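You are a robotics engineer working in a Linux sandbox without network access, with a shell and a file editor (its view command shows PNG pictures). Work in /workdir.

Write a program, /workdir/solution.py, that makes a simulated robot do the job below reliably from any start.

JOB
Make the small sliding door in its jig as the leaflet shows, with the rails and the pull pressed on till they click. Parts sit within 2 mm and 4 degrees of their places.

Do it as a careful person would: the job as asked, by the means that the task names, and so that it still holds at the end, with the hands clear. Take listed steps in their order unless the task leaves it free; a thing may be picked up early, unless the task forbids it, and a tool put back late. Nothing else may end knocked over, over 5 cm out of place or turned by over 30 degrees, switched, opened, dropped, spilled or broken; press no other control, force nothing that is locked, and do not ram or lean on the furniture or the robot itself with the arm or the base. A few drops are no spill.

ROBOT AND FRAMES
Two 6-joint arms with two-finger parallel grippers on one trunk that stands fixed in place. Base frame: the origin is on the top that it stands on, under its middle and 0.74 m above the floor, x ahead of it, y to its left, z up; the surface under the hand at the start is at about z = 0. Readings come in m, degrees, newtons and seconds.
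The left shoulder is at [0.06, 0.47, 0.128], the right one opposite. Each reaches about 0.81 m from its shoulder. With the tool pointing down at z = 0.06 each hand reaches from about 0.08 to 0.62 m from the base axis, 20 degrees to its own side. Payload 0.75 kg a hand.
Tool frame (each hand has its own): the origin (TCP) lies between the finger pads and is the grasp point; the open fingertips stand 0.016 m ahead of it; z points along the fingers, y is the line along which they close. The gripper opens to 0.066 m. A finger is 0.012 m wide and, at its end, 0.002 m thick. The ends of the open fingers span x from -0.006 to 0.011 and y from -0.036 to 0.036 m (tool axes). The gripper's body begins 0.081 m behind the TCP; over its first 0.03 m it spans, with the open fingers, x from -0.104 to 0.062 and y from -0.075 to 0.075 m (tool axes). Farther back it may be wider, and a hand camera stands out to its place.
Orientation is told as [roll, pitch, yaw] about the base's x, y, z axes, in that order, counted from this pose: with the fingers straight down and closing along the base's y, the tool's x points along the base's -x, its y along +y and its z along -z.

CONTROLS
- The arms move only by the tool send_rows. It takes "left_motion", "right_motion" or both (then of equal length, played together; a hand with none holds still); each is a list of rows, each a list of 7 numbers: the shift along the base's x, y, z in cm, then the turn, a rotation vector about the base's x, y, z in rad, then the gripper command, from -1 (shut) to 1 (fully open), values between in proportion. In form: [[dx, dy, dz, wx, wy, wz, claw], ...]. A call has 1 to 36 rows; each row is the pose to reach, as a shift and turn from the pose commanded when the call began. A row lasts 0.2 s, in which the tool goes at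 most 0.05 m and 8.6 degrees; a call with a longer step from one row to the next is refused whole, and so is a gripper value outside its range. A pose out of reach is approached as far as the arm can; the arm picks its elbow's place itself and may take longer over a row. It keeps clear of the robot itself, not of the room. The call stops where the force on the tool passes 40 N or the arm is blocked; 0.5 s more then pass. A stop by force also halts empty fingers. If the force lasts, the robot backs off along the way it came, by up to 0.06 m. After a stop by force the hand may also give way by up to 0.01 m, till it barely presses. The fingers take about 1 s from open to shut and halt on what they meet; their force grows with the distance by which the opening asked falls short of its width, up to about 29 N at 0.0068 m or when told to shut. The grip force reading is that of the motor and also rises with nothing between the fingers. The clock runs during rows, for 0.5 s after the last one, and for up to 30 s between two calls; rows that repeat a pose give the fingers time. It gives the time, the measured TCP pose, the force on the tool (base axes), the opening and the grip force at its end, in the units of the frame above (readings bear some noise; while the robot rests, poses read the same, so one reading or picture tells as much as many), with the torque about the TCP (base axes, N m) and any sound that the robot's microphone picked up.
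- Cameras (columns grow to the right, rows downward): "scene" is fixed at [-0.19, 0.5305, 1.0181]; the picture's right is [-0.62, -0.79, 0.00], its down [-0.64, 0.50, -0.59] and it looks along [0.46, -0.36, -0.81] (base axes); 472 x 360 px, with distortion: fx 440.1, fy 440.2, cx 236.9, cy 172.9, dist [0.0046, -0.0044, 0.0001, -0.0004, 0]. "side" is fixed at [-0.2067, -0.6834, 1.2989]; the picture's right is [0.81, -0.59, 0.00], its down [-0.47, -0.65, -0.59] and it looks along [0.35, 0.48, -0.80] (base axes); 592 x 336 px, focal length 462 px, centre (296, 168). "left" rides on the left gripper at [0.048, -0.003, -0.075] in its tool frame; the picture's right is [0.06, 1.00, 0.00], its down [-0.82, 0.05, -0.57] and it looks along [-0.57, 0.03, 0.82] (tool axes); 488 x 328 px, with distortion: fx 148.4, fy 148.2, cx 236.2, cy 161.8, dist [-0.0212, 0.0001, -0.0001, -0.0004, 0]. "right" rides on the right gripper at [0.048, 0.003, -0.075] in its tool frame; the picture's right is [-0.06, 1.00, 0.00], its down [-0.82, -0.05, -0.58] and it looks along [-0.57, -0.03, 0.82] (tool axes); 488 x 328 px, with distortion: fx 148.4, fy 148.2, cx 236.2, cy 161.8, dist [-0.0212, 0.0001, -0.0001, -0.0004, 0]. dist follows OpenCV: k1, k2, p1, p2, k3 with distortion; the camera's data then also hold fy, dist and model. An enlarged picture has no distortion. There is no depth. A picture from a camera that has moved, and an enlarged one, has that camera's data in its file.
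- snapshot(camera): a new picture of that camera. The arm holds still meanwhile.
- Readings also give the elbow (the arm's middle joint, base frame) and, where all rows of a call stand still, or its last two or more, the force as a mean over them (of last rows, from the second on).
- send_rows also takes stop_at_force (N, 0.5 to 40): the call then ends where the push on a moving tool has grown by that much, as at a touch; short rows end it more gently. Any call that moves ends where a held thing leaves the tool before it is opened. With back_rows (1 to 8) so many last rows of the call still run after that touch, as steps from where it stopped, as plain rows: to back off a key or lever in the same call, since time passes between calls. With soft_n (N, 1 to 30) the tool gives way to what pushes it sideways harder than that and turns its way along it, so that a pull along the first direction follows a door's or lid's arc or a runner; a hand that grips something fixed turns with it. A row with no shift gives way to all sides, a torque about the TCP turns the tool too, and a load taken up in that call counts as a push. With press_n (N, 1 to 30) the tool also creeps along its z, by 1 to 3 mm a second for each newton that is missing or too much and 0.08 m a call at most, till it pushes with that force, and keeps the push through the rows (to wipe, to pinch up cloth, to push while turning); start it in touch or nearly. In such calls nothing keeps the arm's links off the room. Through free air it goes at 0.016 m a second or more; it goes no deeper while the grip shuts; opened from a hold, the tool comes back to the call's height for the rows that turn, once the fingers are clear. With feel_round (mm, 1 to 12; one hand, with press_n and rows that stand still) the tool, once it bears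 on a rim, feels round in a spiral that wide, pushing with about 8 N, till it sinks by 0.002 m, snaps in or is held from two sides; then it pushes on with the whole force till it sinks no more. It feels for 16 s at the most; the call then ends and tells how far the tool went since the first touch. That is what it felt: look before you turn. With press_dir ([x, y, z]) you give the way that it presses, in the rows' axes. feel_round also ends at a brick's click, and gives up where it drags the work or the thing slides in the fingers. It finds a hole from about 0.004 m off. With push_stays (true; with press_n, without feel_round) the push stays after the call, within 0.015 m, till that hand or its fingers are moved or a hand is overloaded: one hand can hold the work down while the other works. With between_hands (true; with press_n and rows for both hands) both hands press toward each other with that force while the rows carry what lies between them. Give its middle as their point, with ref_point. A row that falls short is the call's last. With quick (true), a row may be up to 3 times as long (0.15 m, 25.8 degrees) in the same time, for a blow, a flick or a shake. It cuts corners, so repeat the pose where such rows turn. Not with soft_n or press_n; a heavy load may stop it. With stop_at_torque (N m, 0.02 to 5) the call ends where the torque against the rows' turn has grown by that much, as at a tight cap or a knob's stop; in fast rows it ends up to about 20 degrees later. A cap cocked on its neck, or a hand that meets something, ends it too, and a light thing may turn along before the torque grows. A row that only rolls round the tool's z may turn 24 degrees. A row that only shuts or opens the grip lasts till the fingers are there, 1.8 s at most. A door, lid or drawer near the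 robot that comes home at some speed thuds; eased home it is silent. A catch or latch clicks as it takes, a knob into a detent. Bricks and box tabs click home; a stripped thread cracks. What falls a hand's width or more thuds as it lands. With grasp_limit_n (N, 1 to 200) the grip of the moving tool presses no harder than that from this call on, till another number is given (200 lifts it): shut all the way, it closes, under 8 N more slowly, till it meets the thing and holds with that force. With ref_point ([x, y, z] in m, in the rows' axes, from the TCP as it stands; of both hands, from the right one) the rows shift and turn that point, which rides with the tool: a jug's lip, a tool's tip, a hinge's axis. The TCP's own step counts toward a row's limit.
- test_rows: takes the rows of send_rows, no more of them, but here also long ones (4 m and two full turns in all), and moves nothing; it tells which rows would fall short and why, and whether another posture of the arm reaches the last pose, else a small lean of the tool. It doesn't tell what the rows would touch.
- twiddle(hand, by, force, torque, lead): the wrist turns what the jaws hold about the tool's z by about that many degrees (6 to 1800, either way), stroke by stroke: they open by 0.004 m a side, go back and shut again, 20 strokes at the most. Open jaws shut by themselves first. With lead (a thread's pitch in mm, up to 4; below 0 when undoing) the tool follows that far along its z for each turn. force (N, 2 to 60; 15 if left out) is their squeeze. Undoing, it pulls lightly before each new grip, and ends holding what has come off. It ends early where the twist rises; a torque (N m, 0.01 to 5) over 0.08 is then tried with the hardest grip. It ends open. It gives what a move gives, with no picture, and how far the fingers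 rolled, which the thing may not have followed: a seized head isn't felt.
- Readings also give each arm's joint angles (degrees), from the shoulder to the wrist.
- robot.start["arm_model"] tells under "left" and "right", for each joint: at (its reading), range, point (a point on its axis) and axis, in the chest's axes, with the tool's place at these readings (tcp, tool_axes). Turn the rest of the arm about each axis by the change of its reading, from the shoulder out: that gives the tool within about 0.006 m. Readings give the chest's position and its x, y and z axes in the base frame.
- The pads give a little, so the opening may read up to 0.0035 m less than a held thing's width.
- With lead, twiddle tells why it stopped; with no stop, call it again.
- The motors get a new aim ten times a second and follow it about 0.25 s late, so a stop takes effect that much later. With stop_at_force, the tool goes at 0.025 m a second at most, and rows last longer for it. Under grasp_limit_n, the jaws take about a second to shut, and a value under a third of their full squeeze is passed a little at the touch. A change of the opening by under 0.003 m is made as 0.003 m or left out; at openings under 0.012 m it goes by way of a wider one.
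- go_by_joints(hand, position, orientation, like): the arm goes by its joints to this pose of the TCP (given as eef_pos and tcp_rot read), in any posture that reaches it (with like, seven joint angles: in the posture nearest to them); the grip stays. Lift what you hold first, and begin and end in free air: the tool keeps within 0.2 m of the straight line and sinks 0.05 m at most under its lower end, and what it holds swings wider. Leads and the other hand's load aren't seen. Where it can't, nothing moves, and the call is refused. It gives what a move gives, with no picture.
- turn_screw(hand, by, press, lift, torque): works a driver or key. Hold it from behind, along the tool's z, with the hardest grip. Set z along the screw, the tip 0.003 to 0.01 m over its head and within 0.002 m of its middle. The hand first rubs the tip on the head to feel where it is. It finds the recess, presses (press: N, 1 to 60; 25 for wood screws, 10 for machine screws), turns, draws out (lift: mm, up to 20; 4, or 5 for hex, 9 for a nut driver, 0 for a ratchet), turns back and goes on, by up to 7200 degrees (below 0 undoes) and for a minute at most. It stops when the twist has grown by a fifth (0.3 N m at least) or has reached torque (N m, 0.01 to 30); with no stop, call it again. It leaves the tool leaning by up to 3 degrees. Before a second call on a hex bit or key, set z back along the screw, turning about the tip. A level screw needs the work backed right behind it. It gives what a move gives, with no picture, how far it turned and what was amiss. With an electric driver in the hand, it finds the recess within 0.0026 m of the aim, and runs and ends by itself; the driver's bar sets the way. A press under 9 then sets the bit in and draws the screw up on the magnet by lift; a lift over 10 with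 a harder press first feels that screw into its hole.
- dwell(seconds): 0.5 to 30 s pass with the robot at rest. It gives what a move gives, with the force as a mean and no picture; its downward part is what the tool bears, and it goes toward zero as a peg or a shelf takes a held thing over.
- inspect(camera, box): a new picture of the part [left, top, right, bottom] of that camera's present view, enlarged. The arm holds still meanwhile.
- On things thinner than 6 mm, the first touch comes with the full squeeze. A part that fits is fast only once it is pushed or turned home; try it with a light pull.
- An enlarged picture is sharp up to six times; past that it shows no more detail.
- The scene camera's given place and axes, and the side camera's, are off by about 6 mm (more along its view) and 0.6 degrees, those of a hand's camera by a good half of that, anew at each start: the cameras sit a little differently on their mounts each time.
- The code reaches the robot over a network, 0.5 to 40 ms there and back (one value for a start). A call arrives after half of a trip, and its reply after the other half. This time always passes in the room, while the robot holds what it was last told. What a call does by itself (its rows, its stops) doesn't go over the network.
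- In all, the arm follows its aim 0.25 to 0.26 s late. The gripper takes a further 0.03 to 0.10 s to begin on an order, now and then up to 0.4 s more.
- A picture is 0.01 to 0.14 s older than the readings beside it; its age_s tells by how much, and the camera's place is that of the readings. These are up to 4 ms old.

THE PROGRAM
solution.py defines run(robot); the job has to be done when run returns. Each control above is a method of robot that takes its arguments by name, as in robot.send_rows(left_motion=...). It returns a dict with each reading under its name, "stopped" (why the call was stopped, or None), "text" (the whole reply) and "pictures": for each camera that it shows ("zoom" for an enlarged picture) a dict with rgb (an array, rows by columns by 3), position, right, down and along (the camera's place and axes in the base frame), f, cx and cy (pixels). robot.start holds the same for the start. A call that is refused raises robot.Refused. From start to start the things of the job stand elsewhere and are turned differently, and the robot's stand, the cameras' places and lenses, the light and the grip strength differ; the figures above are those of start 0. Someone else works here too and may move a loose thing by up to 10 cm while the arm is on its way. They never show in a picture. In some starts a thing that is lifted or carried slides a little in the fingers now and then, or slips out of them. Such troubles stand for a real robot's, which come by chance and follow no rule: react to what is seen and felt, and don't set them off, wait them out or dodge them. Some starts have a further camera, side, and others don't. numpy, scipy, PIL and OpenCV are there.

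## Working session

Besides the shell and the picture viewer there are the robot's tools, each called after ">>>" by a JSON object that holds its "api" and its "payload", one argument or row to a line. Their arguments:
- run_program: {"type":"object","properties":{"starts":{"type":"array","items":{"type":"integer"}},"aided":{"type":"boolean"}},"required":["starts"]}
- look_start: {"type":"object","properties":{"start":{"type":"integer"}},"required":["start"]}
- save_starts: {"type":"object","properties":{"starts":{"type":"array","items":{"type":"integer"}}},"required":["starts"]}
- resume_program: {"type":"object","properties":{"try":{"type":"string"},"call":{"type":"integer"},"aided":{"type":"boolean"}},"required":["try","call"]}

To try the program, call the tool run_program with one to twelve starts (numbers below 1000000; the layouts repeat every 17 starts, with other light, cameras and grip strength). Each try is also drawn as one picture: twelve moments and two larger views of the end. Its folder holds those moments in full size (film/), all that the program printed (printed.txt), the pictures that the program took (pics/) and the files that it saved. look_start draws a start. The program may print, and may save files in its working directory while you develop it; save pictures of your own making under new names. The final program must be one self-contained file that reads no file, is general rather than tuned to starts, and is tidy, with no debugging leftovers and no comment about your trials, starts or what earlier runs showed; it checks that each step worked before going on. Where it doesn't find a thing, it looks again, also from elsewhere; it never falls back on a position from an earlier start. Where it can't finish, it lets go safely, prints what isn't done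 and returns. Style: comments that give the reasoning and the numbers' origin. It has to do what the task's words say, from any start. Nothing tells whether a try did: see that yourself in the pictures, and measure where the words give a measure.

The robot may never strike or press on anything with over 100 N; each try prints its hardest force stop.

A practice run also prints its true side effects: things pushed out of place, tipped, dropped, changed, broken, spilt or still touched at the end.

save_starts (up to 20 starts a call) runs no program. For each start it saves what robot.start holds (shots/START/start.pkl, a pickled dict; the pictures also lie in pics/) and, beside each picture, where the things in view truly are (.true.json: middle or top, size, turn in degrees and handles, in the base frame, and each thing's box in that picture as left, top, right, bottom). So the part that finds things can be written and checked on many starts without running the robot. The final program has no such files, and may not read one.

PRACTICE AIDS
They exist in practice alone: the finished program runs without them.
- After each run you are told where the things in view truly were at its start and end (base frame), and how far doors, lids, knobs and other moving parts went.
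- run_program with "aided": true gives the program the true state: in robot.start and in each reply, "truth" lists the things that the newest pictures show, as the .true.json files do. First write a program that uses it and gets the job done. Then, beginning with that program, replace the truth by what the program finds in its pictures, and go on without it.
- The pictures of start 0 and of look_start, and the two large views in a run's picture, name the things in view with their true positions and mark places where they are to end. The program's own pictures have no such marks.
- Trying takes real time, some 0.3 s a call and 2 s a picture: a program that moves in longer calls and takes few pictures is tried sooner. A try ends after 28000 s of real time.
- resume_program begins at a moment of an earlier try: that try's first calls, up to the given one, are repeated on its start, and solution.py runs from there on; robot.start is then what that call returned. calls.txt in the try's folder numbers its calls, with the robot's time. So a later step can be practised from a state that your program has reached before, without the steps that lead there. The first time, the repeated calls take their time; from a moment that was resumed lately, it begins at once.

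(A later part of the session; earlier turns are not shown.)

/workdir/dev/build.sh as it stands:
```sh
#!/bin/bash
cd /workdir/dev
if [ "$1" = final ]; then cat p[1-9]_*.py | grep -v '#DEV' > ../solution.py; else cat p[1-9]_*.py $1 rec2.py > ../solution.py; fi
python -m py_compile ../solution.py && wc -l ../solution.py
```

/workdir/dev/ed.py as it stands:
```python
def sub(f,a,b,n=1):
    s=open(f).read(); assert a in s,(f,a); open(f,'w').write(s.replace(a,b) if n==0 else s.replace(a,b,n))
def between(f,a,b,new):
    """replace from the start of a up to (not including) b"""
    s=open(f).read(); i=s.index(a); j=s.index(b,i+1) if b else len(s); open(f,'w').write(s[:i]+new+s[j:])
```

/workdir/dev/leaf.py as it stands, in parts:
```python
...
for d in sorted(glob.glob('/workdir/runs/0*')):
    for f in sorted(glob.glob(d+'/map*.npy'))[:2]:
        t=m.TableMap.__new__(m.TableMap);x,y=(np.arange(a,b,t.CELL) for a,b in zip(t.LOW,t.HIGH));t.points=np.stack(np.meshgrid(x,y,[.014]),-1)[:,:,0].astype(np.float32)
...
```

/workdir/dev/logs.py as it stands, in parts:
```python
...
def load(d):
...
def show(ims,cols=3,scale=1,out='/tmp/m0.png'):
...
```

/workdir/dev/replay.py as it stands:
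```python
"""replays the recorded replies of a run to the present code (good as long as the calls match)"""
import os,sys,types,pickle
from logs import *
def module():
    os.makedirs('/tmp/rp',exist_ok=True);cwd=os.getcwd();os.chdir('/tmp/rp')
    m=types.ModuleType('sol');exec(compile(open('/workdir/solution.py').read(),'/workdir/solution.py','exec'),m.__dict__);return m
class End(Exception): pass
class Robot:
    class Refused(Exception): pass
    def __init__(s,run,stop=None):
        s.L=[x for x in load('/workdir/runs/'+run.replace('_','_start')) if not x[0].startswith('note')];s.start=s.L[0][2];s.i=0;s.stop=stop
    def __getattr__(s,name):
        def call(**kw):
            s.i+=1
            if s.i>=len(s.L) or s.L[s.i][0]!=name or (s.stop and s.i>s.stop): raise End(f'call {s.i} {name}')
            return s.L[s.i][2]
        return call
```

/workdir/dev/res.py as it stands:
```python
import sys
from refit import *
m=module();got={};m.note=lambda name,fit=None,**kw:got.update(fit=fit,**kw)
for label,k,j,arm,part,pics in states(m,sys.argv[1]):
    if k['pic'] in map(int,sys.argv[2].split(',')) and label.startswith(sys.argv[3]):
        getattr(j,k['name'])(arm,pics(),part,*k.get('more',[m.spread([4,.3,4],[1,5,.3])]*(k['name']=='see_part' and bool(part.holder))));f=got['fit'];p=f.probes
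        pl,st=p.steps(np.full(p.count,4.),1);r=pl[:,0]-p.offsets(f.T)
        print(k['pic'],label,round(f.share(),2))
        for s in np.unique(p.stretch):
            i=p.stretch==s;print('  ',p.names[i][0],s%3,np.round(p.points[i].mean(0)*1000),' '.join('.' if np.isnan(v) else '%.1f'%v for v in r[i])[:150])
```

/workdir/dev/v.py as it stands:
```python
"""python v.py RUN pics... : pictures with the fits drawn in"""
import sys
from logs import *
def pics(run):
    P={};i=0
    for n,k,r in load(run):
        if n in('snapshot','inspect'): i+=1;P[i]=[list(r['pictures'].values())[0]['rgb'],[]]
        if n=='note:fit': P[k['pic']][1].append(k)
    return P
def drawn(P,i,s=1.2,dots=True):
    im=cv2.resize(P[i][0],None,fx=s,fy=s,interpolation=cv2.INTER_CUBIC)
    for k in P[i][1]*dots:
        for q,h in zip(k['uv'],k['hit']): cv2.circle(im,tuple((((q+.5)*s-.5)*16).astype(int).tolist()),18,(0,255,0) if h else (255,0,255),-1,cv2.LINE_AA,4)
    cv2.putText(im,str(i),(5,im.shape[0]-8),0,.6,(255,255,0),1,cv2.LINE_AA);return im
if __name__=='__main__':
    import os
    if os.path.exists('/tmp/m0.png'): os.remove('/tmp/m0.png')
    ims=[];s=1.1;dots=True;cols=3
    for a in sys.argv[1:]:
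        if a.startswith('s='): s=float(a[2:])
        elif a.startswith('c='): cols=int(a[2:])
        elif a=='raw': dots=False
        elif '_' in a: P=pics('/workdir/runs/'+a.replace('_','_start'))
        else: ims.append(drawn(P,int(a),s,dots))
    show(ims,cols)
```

```bash
cd /workdir; ./S 019
```

```text
43 (L9) 441 543.8 s send picks 1 felt 0 settle 8 | Not done: blue strip, red strip, long rail, long rail, short rail, short rail, p
     c33 p17 t47 test n=3 reply={'stopped': None, 'text': 'every row is in reach', 'every row is in reach': '', 'truth': [{'name': 'red
     c115 p38 t111 test n=3 reply={'stopped': None, 'text': 'every row is in reach', 'every row is in reach': '', 'truth': [{'name': 'r
     c120 p41 t115 TROUBLE why=the red strip isn't where it was expected T=blue:253,-30,16,-90,0
     c161 p63 t174 TROUBLE why=no red strip was found within reach T=blue:253,-30,16,-90,0
     c202 p85 t230 test n=3 reply={'stopped': None, 'text': 'every row is in reach', 'every row is in reach': '', 'truth': [{'name': 'r
     c206 p88 t232 TROUBLE why=the red strip isn't where it was expected T=blue:253,-30,16,-90,0
     c248 p110 t291 test n=3 reply={'stopped': None, 'text': 'every row is in reach', 'every row is in reach': '', 'truth': [{'name': '
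44 (L10) 831 690.7 s send picks 9 felt 1 settle 2 | The door is assembled.
     c33 p17 t48 test n=3 reply={'stopped': None, 'text': 'every row is in reach', 'every row is in reach': '', 'truth': [{'name': 'red
     c114 p38 t110 test n=3 reply={'stopped': None, 'text': 'every row is in reach', 'every row is in reach': '', 'truth': [{'name': 'r
     c185 p59 t167 test n=3 reply={'stopped': None, 'text': 'every row is in reach', 'every row is in reach': '', 'truth': [{'name': 'r
     c287 p74 t246 test n=3 reply={'stopped': None, 'text': 'every row is in reach', 'every row is in reach': '', 'truth': [{'name': 'r
     c378 p89 t316 test n=3 reply={'stopped': None, 'text': 'every row is in reach', 'every row is in reach': '', 'truth': [{'name': 'r
     c469 p104 t399 test n=3 reply={'stopped': None, 'text': 'every row is in reach', 'every row is in reach': '', 'truth': [{'name': '
     c545 p119 t454 test n=4 reply={'stopped': None, 'text': 'left hand would fall short: row 2, 3, 4 (row 2: the arm would meet the ot
47 (L13) 897 745.0 s send picks 9 felt 2 settle 4 | The door is assembled.
     c33 p17 t49 test n=3 reply={'stopped': None, 'text': 'every row is in reach', 'every row is in reach': '', 'truth': [{'name': 'red
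     c160 p45 t150 test n=3 reply={'stopped': None, 'text': 'every row is in reach', 'every row is in reach': '', 'truth': [{'name': 'r
     c292 p73 t257 test n=3 reply={'stopped': None, 'text': 'every row is in reach', 'every row is in reach': '', 'truth': [{'name': 'r
     c375 p88 t319 test n=3 reply={'stopped': None, 'text': 'every row is in reach', 'every row is in reach': '', 'truth': [{'name': 'r
     c458 p103 t384 test n=3 reply={'stopped': None, 'text': 'every row is in reach', 'every row is in reach': '', 'truth': [{'name': '
     c529 p115 t435 TEXT text=the right tool went since the first touch: [0.0003, 0.001, -0.0067] | stopped in row 3 (right hand): it s
     c556 p118 t457 test n=3 reply={'stopped': None, 'text': 'every row is in reach', 'every row is in reach': '', 'truth': [{'name': '
48 (L14) 950 826.3 s send picks 9 felt 1 settle 4 | The door is assembled.
     c32 p17 t47 test n=3 reply={'stopped': None, 'text': 'every row is in reach', 'every row is in reach': '', 'truth': [{'name': 'red
     c160 p45 t150 TROUBLE why=no red strip was found within reach T=blue:202,70,16,-90,0
     c203 p67 t211 test n=3 reply={'stopped': None, 'text': 'every row is in reach', 'every row is in reach': '', 'truth': [{'name': 'r
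     c287 p88 t278 test n=3 reply={'stopped': None, 'text': 'every row is in reach', 'every row is in reach': '', 'truth': [{'name': 'r
     c429 p104 t393 test n=3 reply={'stopped': None, 'text': 'every row is in reach', 'every row is in reach': '', 'truth': [{'name': '
     c519 p119 t463 test n=3 reply={'stopped': None, 'text': 'every row is in reach', 'every row is in reach': '', 'truth': [{'name': '
     c616 p134 t552 test n=3 reply={'stopped': None, 'text': 'every row is in reach', 'every row is in reach': '', 'truth': [{'name': '
49 (L15) 781 813.9 s send picks 5 felt 0 settle 4 | Not done: short rail, pull.
     c32 p17 t47 test n=3 reply={'stopped': None, 'text': 'every row is in reach', 'every row is in reach': '', 'truth': [{'name': 'red
     c168 p45 t155 test n=3 reply={'stopped': None, 'text': 'every row is in reach', 'every row is in reach': '', 'truth': [{'name': 'r
     c300 p73 t258 test n=3 reply={'stopped': None, 'text': 'every row is in reach', 'every row is in reach': '', 'truth': [{'name': 'r
     c381 p88 t321 test n=3 reply={'stopped': None, 'text': 'every row is in reach', 'every row is in reach': '', 'truth': [{'name': 'r
     c523 p104 t436 test n=3 reply={'stopped': None, 'text': 'every row is in reach', 'every row is in reach': '', 'truth': [{'name': '
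     c611 p116 t503 TROUBLE why=no short rail was found within reach T=short:282,-71,24,90,0
     c634 p126 t544 TROUBLE why=no short rail was found within reach T=short:282,-71,24,90,0
50 (L16) 873 723.2 s send picks 9 felt 1 settle 3 | The door is assembled.
     c32 p17 t47 test n=3 reply={'stopped': None, 'text': 'every row is in reach', 'every row is in reach': '', 'truth': [{'name': 'red
     c161 p45 t150 test n=3 reply={'stopped': None, 'text': 'every row is in reach', 'every row is in reach': '', 'truth': [{'name': 'r
     c262 p66 t227 test n=3 reply={'stopped': None, 'text': 'every row is in reach', 'every row is in reach': '', 'truth': [{'name': 'r
     c350 p81 t294 test n=3 reply={'stopped': None, 'text': 'every row is in reach', 'every row is in reach': '', 'truth': [{'name': 'r
     c428 p96 t357 test n=3 reply={'stopped': None, 'text': 'every row is in reach', 'every row is in reach': '', 'truth': [{'name': 'r
     c503 p108 t412 TEXT text=the right tool went since the first touch: [0.0003, 0.0013, -0.0069] | stopped in row 3 (right hand): it 
     c524 p111 t434 test n=3 reply={'stopped': None, 'text': 'right hand would fall short: row 2, 3 (row 2: the arm would meet the othe
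52 (L1) 1121 1176.2 s se picks 5 felt 0 settle 3 | Not done: short rail, pull.
     c32 p17 t46 test n=3 reply={'stopped': None, 'text': 'every row is in reach', 'every row is in reach': '', 'truth': [{'name': 'red
     c105 p38 t104 TROUBLE why=no red strip was found within reach T=blue:202,-80,16,-90,0
     c151 p60 t176 test n=3 reply={'stopped': None, 'text': 'every row is in reach', 'every row is in reach': '', 'truth': [{'name': 'r
     c231 p81 t236 test n=3 reply={'stopped': None, 'text': 'every row is in reach', 'every row is in reach': '', 'truth': [{'name': 'r
     c320 p96 t304 test n=3 reply={'stopped': None, 'text': 'every row is in reach', 'every row is in reach': '', 'truth': [{'name': 'r
     c404 p111 t371 test n=3 reply={'stopped': None, 'text': 'every row is in reach', 'every row is in reach': '', 'truth': [{'name': '
     c427 p117 t386 TROUBLE why=the fingers can't get down beside the short rail T=long:169,-80,24,90,0
54 (L3) 868 762.6 s send picks 8 felt 2 settle 3 | The door is assembled.
     c33 p17 t48 test n=3 reply={'stopped': None, 'text': 'every row is in reach', 'every row is in reach': '', 'truth': [{'name': 'red
     c113 p38 t113 test n=3 reply={'stopped': None, 'text': 'every row is in reach', 'every row is in reach': '', 'truth': [{'name': 'r
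     c181 p56 t162 TROUBLE why=the red strip isn't where it was expected T=blue:252,-30,16,-90,0
     c228 p81 t232 test n=3 reply={'stopped': None, 'text': 'every row is in reach', 'every row is in reach': '', 'truth': [{'name': 'r
     c315 p96 t297 test n=3 reply={'stopped': None, 'text': 'every row is in reach', 'every row is in reach': '', 'truth': [{'name': 'r
     c412 p111 t373 test n=3 reply={'stopped': None, 'text': 'every row is in reach', 'every row is in reach': '', 'truth': [{'name': '
     c480 p123 t424 TEXT text=the right tool went since the first touch: [-0.0006, 0.0005, -0.0072] | heard: snap | stopped in row 3 (r
56 (L5) 1024 924.1 s sen picks 8 felt 2 settle 6 | The door is assembled.
     c33 p17 t49 test n=3 reply={'stopped': None, 'text': "right hand would fall short: row 3 (row 3: the arm would meet the robot's bo
     c34 p17 t49 test n=3 reply={'stopped': None, 'text': "right hand would fall short: row 3 (row 3: the arm would meet the robot's bo
     c35 p17 t49 test n=3 reply={'stopped': None, 'text': "right hand would fall short: row 3 (row 3: the arm would meet the robot's bo
     c36 p17 t49 test n=3 reply={'stopped': None, 'text': 'every row is in reach', 'every row is in reach': '', 'truth': [{'name': 'red
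     c67 p23 t75 TEXT text=stopped in row 6 (right hand): the held thing left the tool; the commanded pose is now the measured one
     c67 p23 t75 TROUBLE why=the blue strip slipped out of the fingers T=blue:213,-419,18,-89,0
     c101 p39 t128 test n=3 reply={'stopped': None, 'text': "right hand would fall short: row 3 (row 3: the arm would meet the robot's 
```

```bash
cd /workdir; sed -i "s/if 'TROUBLE' in l or 'stopped' in l or 'REFUSED' in l/if 'TROUBLE' in l or ('TEXT' in l and 'stopped' in l and 'first touch' not in l) or 'REFUSED' in l/" S; for s in 43 48 52 54 56; do grep -B2 'TROUBLE.*red' runs/019_start$s/log.txt | grep ' fit ' | head -3| cut -c1-170; done; grep -B3 -m1 TROUBLE runs/019_start49/log.txt | cut -c1-250; K='plan kind=short|TROUBLE|DONE|seen kind=short' N=16 W=210 ./L 019_52 'xxx'
```

```text
c120 p41 t115 fit what=where good=True share=0.672/0.672 d=[-1.8 -0.1 -0.3 -0.2 -0.4 0.1] found={end:7/25 notch:3/11 side:74/89}
c161 p63 t174 fit what=where good=True share=0.589/0.589 d=[5.8 2.0 0.2 -0.1 -0.0 0.2] found={end:3/34 notch:2/25 side:134/177}
c206 p88 t232 fit what=where good=True share=0.6667/0.6667 d=[-1.2 -0.6 0.3 -0.1 -0.4 0.0] found={end:6/25 notch:3/10 side:73/88}
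c160 p45 t150 fit what=where good=True share=0.6585/0.6585 d=[-9.2 0.7 -0.6 0.0 -0.5 0.3] found={end:6/25 notch:3/11 side:72/87}
c105 p38 t104 fit what=where good=True share=0.64/0.64 d=[-4.4 0.5 -1.4 -0.1 -0.8 2.8] found={end:6/25 notch:2/11 side:72/89}
c181 p56 t162 fit what=where good=True share=0.6508/0.6508 d=[-0.3 0.1 -1.2 0.1 0.2 0.0] found={end:12/52 notch:11/24 side:141/176}
c284 p74 t278 fit what=where good=True share=0.6694/0.6694 d=[-1.4 -1.4 -0.5 0.2 -0.8 2.5] found={end:6/24 notch:3/10 side:72/87}
c599 p116 t492 down d=[-0.2 0.1 -0.7 1.2 -0.7 0.1] push=18.34 k=True T=short:282,-71,24,90,1
c611 p116 t503 DONE kind=short rail T=short:282,-71,24,90,0
c611 p116 t503 seen kind=short rail at=[98.1 423.0 -102.0 84.7]/[56.6 -18.0 615.0 169.4]/[48.8 492.0 204.0 79.4]/[43.7 -24.0 18.0 47.6]/[41.9 27.0 0.0 95.3]
c611 p116 t503 TROUBLE why=no short rail was found within reach T=short:282,-71,24,90,0
c99 p35 DONE kind=blue strip T=blue:202,-80,16,-90,0
c105 p38 TROUBLE why=no red strip was found within reach T=blue:202,-80,16,-90,0
c139 p54 DONE kind=blue strip T=blue:202,-80,16,-90,0
c226 p78 DONE kind=red strip T=red:259,-79,16,-90,0
c315 p93 DONE kind=long rail T=long:293,-80,24,-90,0
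c398 p108 DONE kind=long rail T=long:169,-80,24,90,0
c398 p108 seen kind=short rail at=[93.6 45.0 -246.0 15.9]/[77.9 177.0 -258.0 174.7]/[50.5 447.0 -18.0 84.7]/[43.1 255.0 363.0 95.3]/[43.1 264.0 264.0 95.3]
c404 p111 plan kind=short rail cost=0.1076 arm=right at=[172.0 -264.4 -0.0 0.0 0.0 179.1] grip=[-2.7 0.0 18.5 0.0 0.0 180.0] goal=[-140.0 0.0 90.0] direct=True
c427 p117 TROUBLE why=the fingers can't get down beside the short rail T=long:169,-80,24,90,0
c453 p127 seen kind=short rail at=[94.5 45.0 -249.0 15.9]/[78.9 177.0 -258.0 174.7]/[51.9 447.0 -18.0 84.7]/[41.1 27.0 12.0 121.8]/[41.0 513.0 -219.0 105.9]
c464 p133 plan kind=short rail cost=0.1075 arm=right at=[172.2 -264.1 -0.0 0.0 0.0 179.2] grip=[-2.7 0.0 18.5 0.0 0.0 180.0] goal=[-140.0 0.0 90.0] direct=True
c487 p139 TROUBLE why=the fingers can't get down beside the short rail T=long:169,-79,24,90,0
c514 p149 seen kind=short rail at=[95.3 45.0 -249.0 15.9]/[82.5 177.0 -258.0 174.7]/[54.3 447.0 -18.0 84.7]/[42.1 27.0 18.0 127.1]/[39.3 513.0 -219.0 105.9]
c525 p155 plan kind=short rail cost=0.2281 arm=right at=[172.0 -263.8 0.0 0.0 0.0 179.3] grip=[-2.7 0.0 18.5 0.0 0.0 180.0] goal=[-140.0 0.0 90.0] direct=True
c547 p161 TROUBLE why=the fingers can't get down beside the short rail T=long:169,-79,24,90,0
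c573 p171 seen kind=short rail at=[95.4 48.0 -249.0 15.9]/[82.3 177.0 -258.0 174.7]/[54.2 450.0 -21.0 90.0]/[42.2 39.0 -12.0 74.1]/[41.9 27.0 12.0 121.8]
```

```bash
cd /workdir/dev; export OMP_NUM_THREADS=1; python v.py 019_43 39 019_48 43 019_56 72 019_52 115 116 112 s=1; python res.py 019_43 41 red | cut -c1-170; python res.py 019_48 45 red | cut -c1-170
```

```text
41 red 0.67
   end 0 [-135.0   -2.0    4.0] -0.5 0.4 2.1 . 0.5 0.3 -0.3 0.2
   end 2 [135.0  -1.0   4.0] . . . . . . . . . . . . . 0.3 . . .
   side 1 [ 76.0 -28.0   4.0] . 2.1 -0.2 -0.2 -0.2 -0.4 -0.3 -0.3 0.1 2.8 0.4 -0.2 -0.2 -0.3 -0.1 -0.1 -0.2 -0.1 0.9 0.5 0.2 -0.2 -0.1 -0.2 -0.1 0.2 -0.0 -0.1 -0.0 0.1 . 
   side 1 [-61.0 -28.0   4.0] . . 2.8 3.9 -0.3 -0.2 -0.1 -0.4 -0.2 . 0.5 -0.1 -0.2 -0.3 -0.2 3.0
   notch 2 [95.0 20.0  4.0] . -0.0 . -2.1 -1.6 -0.2 1.0 . . . .
   side 1 [38.0 28.0  4.0] -0.0 -0.1 -0.3 -0.1 -0.0 -0.1 -0.0 -0.0 0.0 -0.1 . . . 0.1 0.0 -0.1 -0.0
   side 0 [-65.0  28.0   4.0] -0.0 -0.0 -0.1 . -0.2 -0.2 -0.3 -0.2 -0.3 -0.2 -0.2 -0.1 -0.3 -0.1 -0.0
   side 0 [122.0  28.0   4.0] -0.1 -0.0 0.0 0.1 -0.0 -0.1 -0.1 0.1
45 red 0.66
   end 0 [-135.0   -2.0    4.0] . 0.3 1.9 3.6 0.4 0.0 -0.4 0.1
   end 2 [135.0  -1.0   4.0] . . . . . . . . . . . . . 0.2 . . .
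   side 1 [ 76.0 -28.0   4.0] . 1.3 -0.2 -0.1 -0.1 -0.4 -0.1 -0.1 1.6 3.3 0.0 -0.0 0.0 -0.1 -0.0 0.0 0.0 -0.0 0.9 1.2 -0.1 -0.0 -0.0 0.0 0.1 -0.1 0.0 -0.0 -0.0 -0.0 . .
   side 0 [-60.0 -28.0   4.0] . 0.5 2.6 3.2 -0.3 -0.3 -0.5 -0.5 -0.2 . -0.1 -0.2 -0.3 -0.2 -0.2 .
   notch 1 [95.0 20.0  4.0] . -0.2 . -2.4 -1.5 -0.4 0.9 . . . .
   side 0 [37.0 28.0  4.0] -0.3 -0.3 -0.3 -0.1 -0.3 -0.1 -0.1 -0.1 -0.1 0.0 . . 0.5 0.1 -0.0 -0.1
   side 1 [-64.0  28.0   4.0] 0.1 -0.0 -0.1 . -0.1 -0.2 -0.1 -0.1 -0.1 -0.1 -0.3 -0.2 -0.2 -0.2 -0.1
   side 1 [122.0  28.0   4.0] 0.1 0.1 0.0 -0.0 0.2 -0.0 0.0 0.2
```

View /tmp/m0.png

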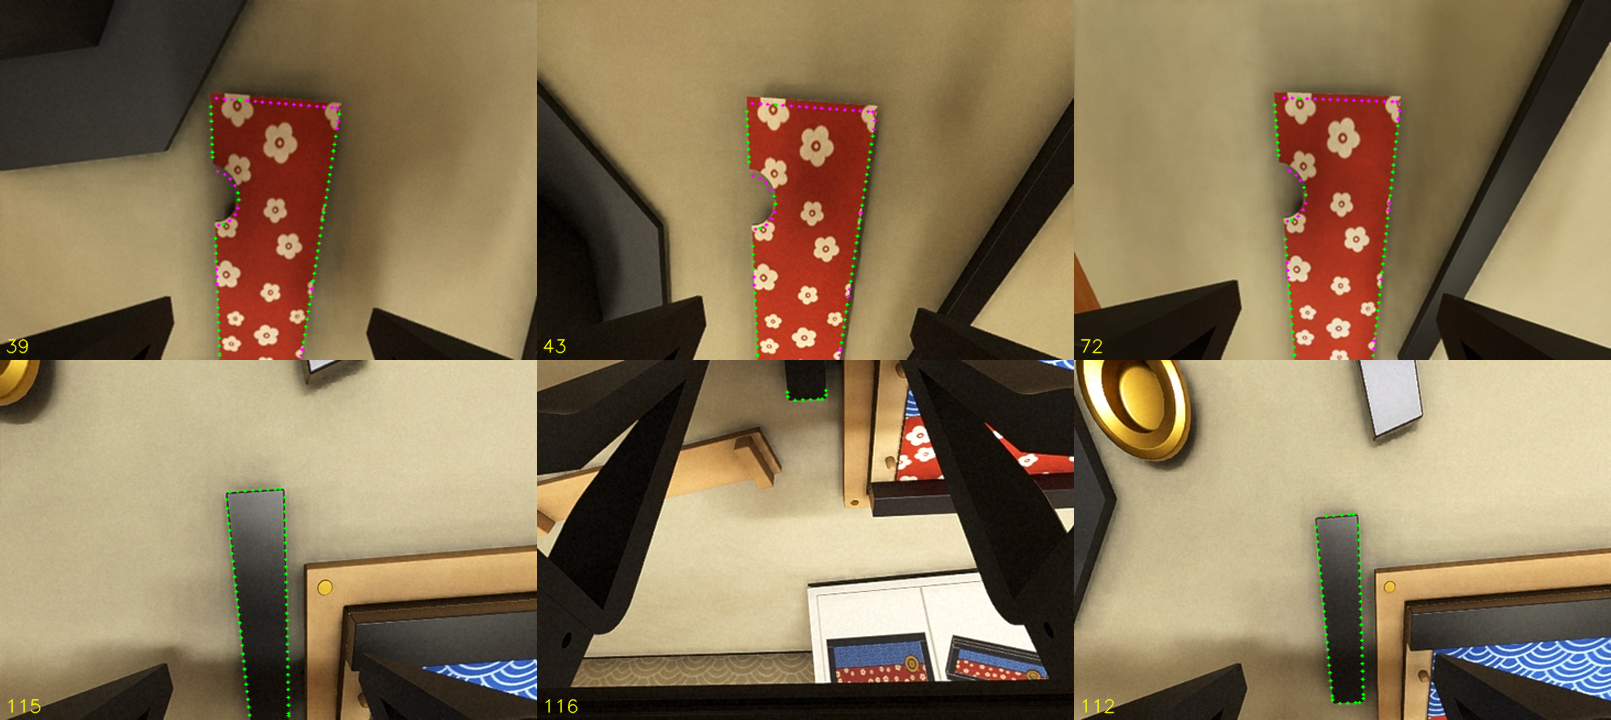

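```bash
cd /workdir/dev; export OMP_NUM_THREADS=1; cat > mp.py <<'E'
"""python mp.py RUN [pics] : the last map and some pictures"""
from v import *
d='/workdir/runs/'+sys.argv[1].replace('_','_start')
ims=[]
for f in sorted(glob.glob(d+'/map*.npy'),key=lambda f:int(f.split('map')[1][:-4]))[:2]:
    c=np.moveaxis(np.load(f).astype(np.float32),0,-1);ims.append(np.ascontiguousarray(np.clip(c*170,0,255).astype(np.uint8).transpose(1,0,2)[::-1,::-1]))
P=pics(d);ims+=[drawn(P,int(a),1,False) for a in sys.argv[2:]];show(ims,3)
E
python mp.py 019_49 2 3 4 8 9 10 ; grep 'seen kind=short' ../runs/019_start49/log.txt | head -4 | cut -c1-200
```

```text
c517 p101 t428 seen kind=short rail at=[98.1 423.0 -102.0 84.7]/[56.6 -18.0 615.0 169.4]/[48.8 492.0 204.0 79.4]/[43.7 -24.0 18.0 47.6]/[41.9 27.0 0.0 95.3]
c611 p116 t503 seen kind=short rail at=[98.1 423.0 -102.0 84.7]/[56.6 -18.0 615.0 169.4]/[48.8 492.0 204.0 79.4]/[43.7 -24.0 18.0 47.6]/[41.9 27.0 0.0 95.3]
c634 p126 t544 seen kind=short rail at=[58.5 -18.0 612.0 169.4]/[50.4 27.0 -3.0 90.0]/[47.1 -12.0 -24.0 158.8]/[45.5 492.0 201.0 79.4]/[41.3 -15.0 21.0 26.5]
c658 p136 t588 seen kind=short rail at=[54.1 -18.0 615.0 169.4]/[50.0 27.0 -3.0 90.0]/[48.3 -12.0 27.0 21.2]/[47.5 -12.0 -24.0 158.8]/[46.7 492.0 201.0 79.4]
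```

View /tmp/m0.png

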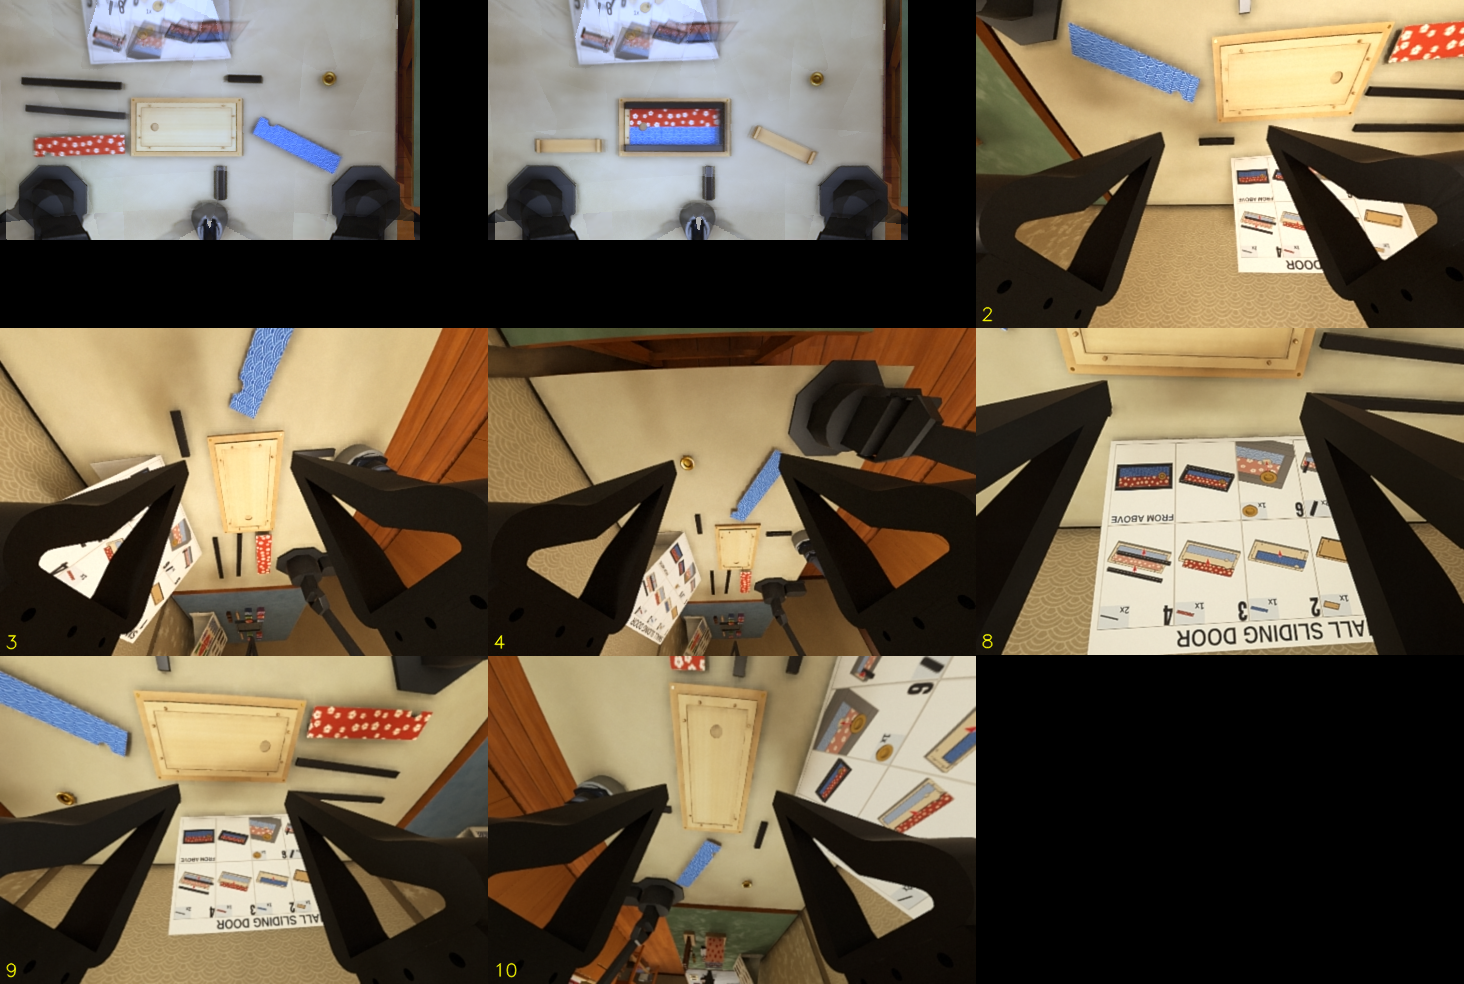

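```bash
cd /workdir/dev; export OMP_NUM_THREADS=1; R="019_43 019_48 019_52 019_54 019_56 015_37"; (python refit.py . $R | cut -c1-130 > /tmp/before.txt); python - <<'E'
from ed import *
f='p1_vision.py'
between(f,'''    means, covs, scores = mean[None]''','''class Fit:''','''    means, covs, scores = mean[None], cov[None], np.zeros(1)
    to_pixels = np.linalg.qr(probes.slope, "r").T / np.sqrt(probes.count)
    for i in order[np.argsort(rank, kind="stable")][:90]:  # the edges take turns, so short ones count too
        found = ~np.isnan(places[i])
        if not found.any():
            continue
        gain = covs @ probes.slope[i]
        variance = gain @ probes.slope[i] + noise ** 2 + probes.slack[i] ** 2
        miss = places[i, found] - (means @ probes.slope[i])[:, None]
        odds = 3.5 + 0.7 * np.log(strengths[i, found] / probes.contrast[i]).clip(0, 1.5)
        odds = odds - 0.5 * (miss ** 2 / variance[:, None] + np.log(variance)[:, None])
        table = scores[:, None] + np.c_[np.zeros(len(scores)), odds]
        parent, choice = np.unravel_index(np.argsort(-table, axis=None)[:400], table.shape)
        share = ((choice > 0) / variance[parent])[:, None] * gain[parent]
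        means = means[parent] + share * miss[parent, choice - 1][:, None]
        covs = covs[parent] - share[:, :, None] * gain[parent][:, None]
        # Of guesses that are alike in place and in certainty only the best stays, or they would crowd out the others.
        keys = np.c_[means @ to_pixels / noise, np.linalg.slogdet(covs)[1] / 4].round()
        kept = np.sort(np.unique(keys, axis=0, return_index=True)[1])[:120]
        means, covs, scores = means[kept], covs[kept], table[parent, choice][kept]
    return means[0]


''')
E
bash build.sh; time python refit.py . $R | cut -c1-130 > /tmp/after.txt; paste -d'\n' /tmp/before.txt /tmp/after.txt
```

```text
1611 ../solution.py
blue 65 median 0.97 p10 0.92 0.86:015_37:p23 0.87:019_48:p23 0.87:019_56:p45 0.91:015_37:p17
blue 65 median 0.97 p10 0.92 0.86:019_56:p45 0.87:015_37:p23 0.88:019_48:p23 0.9:019_56:p23
blue-held 12 median 0.80 p10 0.69 0.68:019_56:p51 0.69:015_37:p26 0.74:019_56:p48 0.77:019_43:p26
blue-held 12 median 0.82 p10 0.72 0.7:019_56:p51 0.72:015_37:p26 0.73:019_56:p48 0.78:019_52:p26
door0 317 median 0.95 p10 0.84 0.58:019_52:p46 0.61:019_52:p11 0.67:019_48:p7 0.71:019_48:p4
door0 317 median 0.95 p10 0.84 0.58:019_52:p46 0.61:019_52:p11 0.67:019_48:p7 0.71:019_48:p4
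door1 31 median 0.99 p10 0.98 0.86:019_56:p115 0.96:015_37:p229 0.98:015_37:p157 0.98:019_48:p79
door1 31 median 0.99 p10 0.98 0.86:019_56:p115 0.96:015_37:p229 0.98:015_37:p157 0.98:019_48:p79
door2 5 median 0.93 p10 0.73 0.63:019_48:p101 0.87:019_48:p100 0.93:019_52:p93 0.94:019_54:p93
door2 5 median 0.93 p10 0.73 0.63:019_48:p101 0.87:019_48:p100 0.93:019_52:p93 0.94:019_54:p93
door3 5 median 0.90 p10 0.74 0.68:019_56:p152 0.83:019_52:p108 0.9:019_56:p151 0.93:019_48:p116
door3 5 median 0.90 p10 0.74 0.68:019_56:p152 0.83:019_52:p108 0.9:019_56:p151 0.93:019_48:p116
door4 34 median 0.92 p10 0.83 0.7:019_52:p125 0.7:019_52:p169 0.71:019_52:p147 0.83:019_52:p119
door4 34 median 0.92 p10 0.82 0.7:019_52:p125 0.7:019_52:p169 0.71:019_52:p147 0.82:019_52:p163
door5 77 median 0.94 p10 0.78 0.68:019_54:p139 0.73:019_52:p294 0.75:019_52:p228 0.75:019_52:p250
door5 77 median 0.94 p10 0.78 0.68:019_54:p139 0.73:019_52:p294 0.75:019_52:p228 0.75:019_52:p250
door6 12 median 0.86 p10 0.81 0.81:019_54:p154 0.81:019_54:p170 0.84:019_48:p192 0.85:019_48:p182
door6 12 median 0.86 p10 0.81 0.79:019_54:p154 0.81:019_54:p170 0.84:019_48:p192 0.85:019_48:p182
long 24 median 0.86 p10 0.75 0.72:019_52:p84 0.72:019_52:p102 0.75:019_52:p81 0.75:019_52:p96
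long 24 median 0.86 p10 0.75 0.72:019_52:p84 0.72:019_52:p102 0.75:019_52:p81 0.76:019_52:p96
long-held 16 median 0.97 p10 0.92 0.87:019_52:p108 0.91:019_54:p108 0.93:019_56:p136 0.94:019_48:p100
long-held 16 median 0.97 p10 0.92 0.86:019_52:p108 0.91:019_54:p108 0.93:019_56:p136 0.94:019_48:p100
pull 15 median 1.00 p10 0.80 0.72:019_54:p157 0.76:019_54:p160 0.87:019_48:p179 0.88:019_54:p163
pull 15 median 1.00 p10 0.79 0.72:019_54:p157 0.76:019_54:p160 0.84:019_54:p163 0.87:019_48:p179
pull-held 10 median 0.94 p10 0.85 0.8:019_48:p188 0.86:019_54:p154 0.89:019_48:p191 0.9:019_54:p166
pull-held 10 median 0.94 p10 0.85 0.8:019_48:p188 0.86:019_54:p154 0.89:019_48:p191 0.9:019_54:p166
red 52 median 0.75 p10 0.64 0.31:015_37:p179 0.5:015_37:p207 0.53:015_37:p154 0.57:015_37:p157
red 52 median 0.76 p10 0.73 0.71:015_37:p207 0.71:019_43:p210 0.72:019_43:p185 0.73:015_37:p63
red-held 10 median 0.75 p10 0.59 0.58:019_54:p50 0.59:019_48:p79 0.59:019_56:p108 0.67:015_37:p57
red-held 10 median 0.76 p10 0.60 0.56:019_54:p50 0.6:019_56:p108 0.62:019_48:p79 0.71:015_37:p57
short 57 median 1.00 p10 0.79 0.75:019_48:p149 0.75:019_52:p324 0.75:019_52:p346 0.76:019_52:p133
short 57 median 1.00 p10 0.79 0.75:019_52:p155 0.75:019_52:p324 0.75:019_52:p346 0.76:019_48:p149
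short-held 16 median 1.00 p10 0.99 0.97:019_48:p143 0.98:019_56:p179 1.0:019_48:p128 1.0:019_48:p131
short-held 16 median 1.00 p10 0.99 0.97:019_48:p143 0.98:019_56:p179 1.0:019_48:p128 1.0:019_48:p131
real	3m2.977s
user	3m2.281s
sys	0m0.630s
```

```bash
cd /workdir/dev; export OMP_NUM_THREADS=1; python refit.py '(red|blue)-held' 019_54 019_56 019_48; python res.py 019_54 50 red | cut -c1-170; python res.py 019_56 51 blue | cut -c1-170; cp /tmp/m0.png /tmp/m1.png
```

```text
blue-held 6 median 0.84 p10 0.71 0.7:019_56:p51 0.73:019_56:p48 0.82:019_48:p26 0.86:019_54:p29
red-held 6 median 0.71 p10 0.58 0.56:019_54:p50 0.6:019_56:p108 0.62:019_48:p79 0.79:019_48:p76
50 red-held 0.56
   end 0 [-135.0   -1.0    4.0] 0.2 . -3.5 -3.0 0.5 3.5 2.0 -1.4 -0.9 -0.7 -0.7 -0.3 0.5 0.9
   side 2 [ 37.0 -28.0   4.0] . . . . . . . . -0.7 . -0.6 . -0.6 -0.4 . -0.5 . . . . 2.6 -0.1 . . . . . . . 2.3 0.1 0.0 0.1 0.2 0.2 . . . 0.5 3.2
   side 0 [-65.0 -28.0   4.0] . 0.0 -0.1 -0.0 0.3 -0.1 0.1 -0.2 . -1.1 . . . . 2.8 . 1.8 . . . . . . . .
   side 1 [32.0 28.0  4.0] 0.5 0.6 1.0 0.4 0.5 0.4 -0.1 0.2 0.4 0.0 -0.0 0.1 -0.1 -0.1 -0.1 0.0 -0.0 -0.2 0.0 -0.0 0.0 -0.0 -0.1 0.0 0.0 -0.0 -0.1 . . . . . . . . . . .
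   side 0 [-65.0  28.0   4.0] -0.0 -0.2 -0.2 -0.2 -0.3 . -0.2 -0.3 -0.2 -0.1 -0.1 -0.0 0.1 -0.0 0.3 0.3 0.1 0.1 0.3 0.2 0.4 0.3 0.4 0.4 0.5
51 blue-held 0.7
   end 0 [135.0  -0.0   4.0] -1.0 -1.0 -0.8 -0.4 -0.3 -0.6 -0.1 -3.2 -2.8 -2.7 0.3 -2.0 -2.6 0.6 -1.5 -1.5 -1.6
   notch 2 [ 96.0 -20.0   4.0] 3.5 2.3 -0.0 -0.3 -0.6 0.0 0.1 0.3 0.9 1.4 1.6
   side 1 [-18.0 -28.0   4.0] 1.1 0.1 1.4 1.3 1.7 0.6 0.0 -0.7 1.3 1.2 -0.7 0.0 1.0 1.1 1.1 0.0 -1.3 -1.3 0.2 0.3 0.3 0.4 0.4 -1.3 1.0 -0.2 0.8 0.9 -0.4 -1.2 0.5 -0.8 -0.
   side 2 [ 59.0 -28.0   4.0] . -0.1 -0.4 -0.4 0.3 -0.6 -0.5 0.0 0.0 0.0 -0.2 -0.2
   side 2 [121.0 -28.0   4.0] -2.9 0.3 0.8 0.4 0.2
   side 1 [-14.0  28.0   4.0] -2.7 -3.0 -2.7 -2.2 -1.6 -1.6 -1.5 -1.7 -1.5 -2.2 -2.6 -2.7 -2.7 -1.9 -2.6 -3.0 -1.8 -2.8 -2.9 -2.5 -1.7 -2.6 -2.6 -1.7 -2.9 -2.4 -2.4 -1.6 
   side 1 [81.0 28.0  4.0] -0.4 -0.3 0.2 0.1 0.3 0.3 0.0 0.7 0.3 -0.1 0.7 0.1 -1.1 -1.5 0.1 -2.0 0.2 -1.6 -2.5 -2.6 -1.3 -2.1 -1.7 -1.8 -2.8 -2.2 -2.3
```

View /tmp/m1.png

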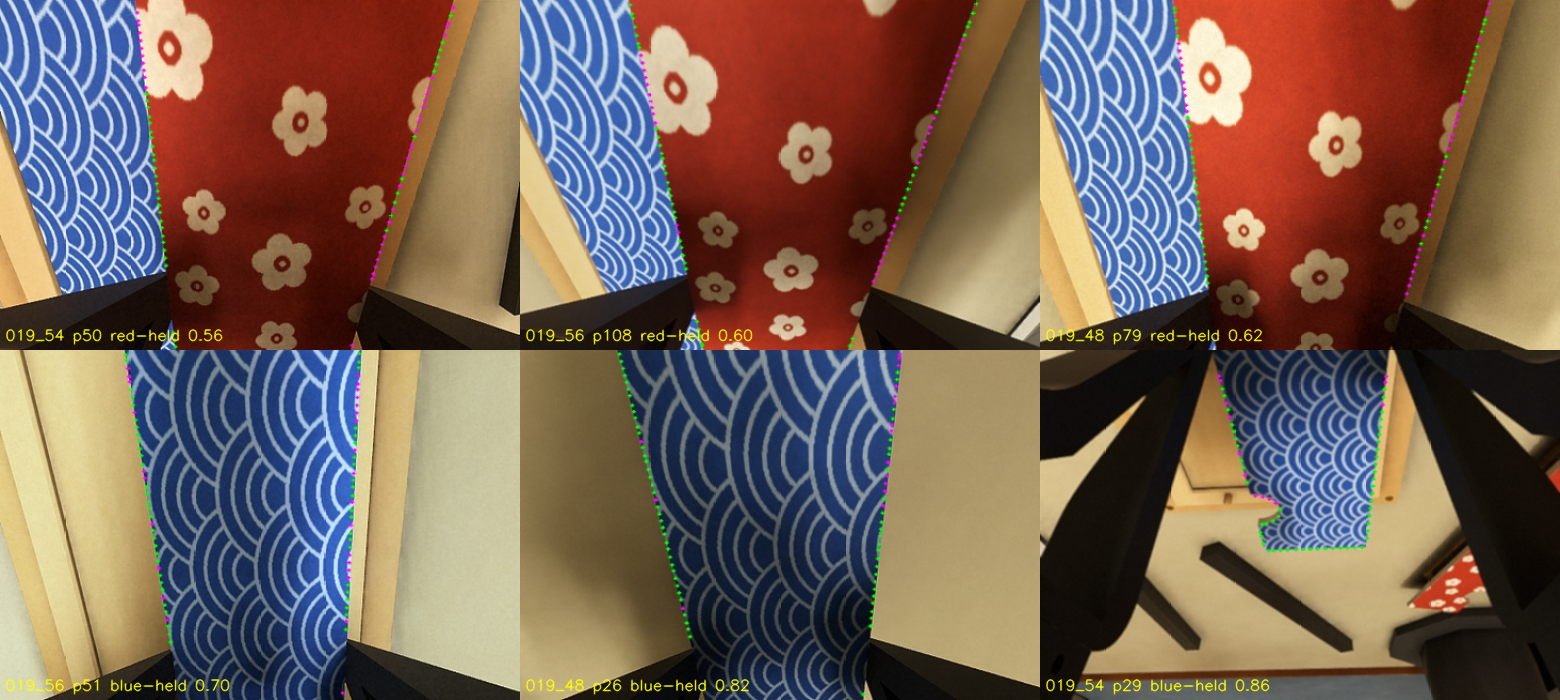

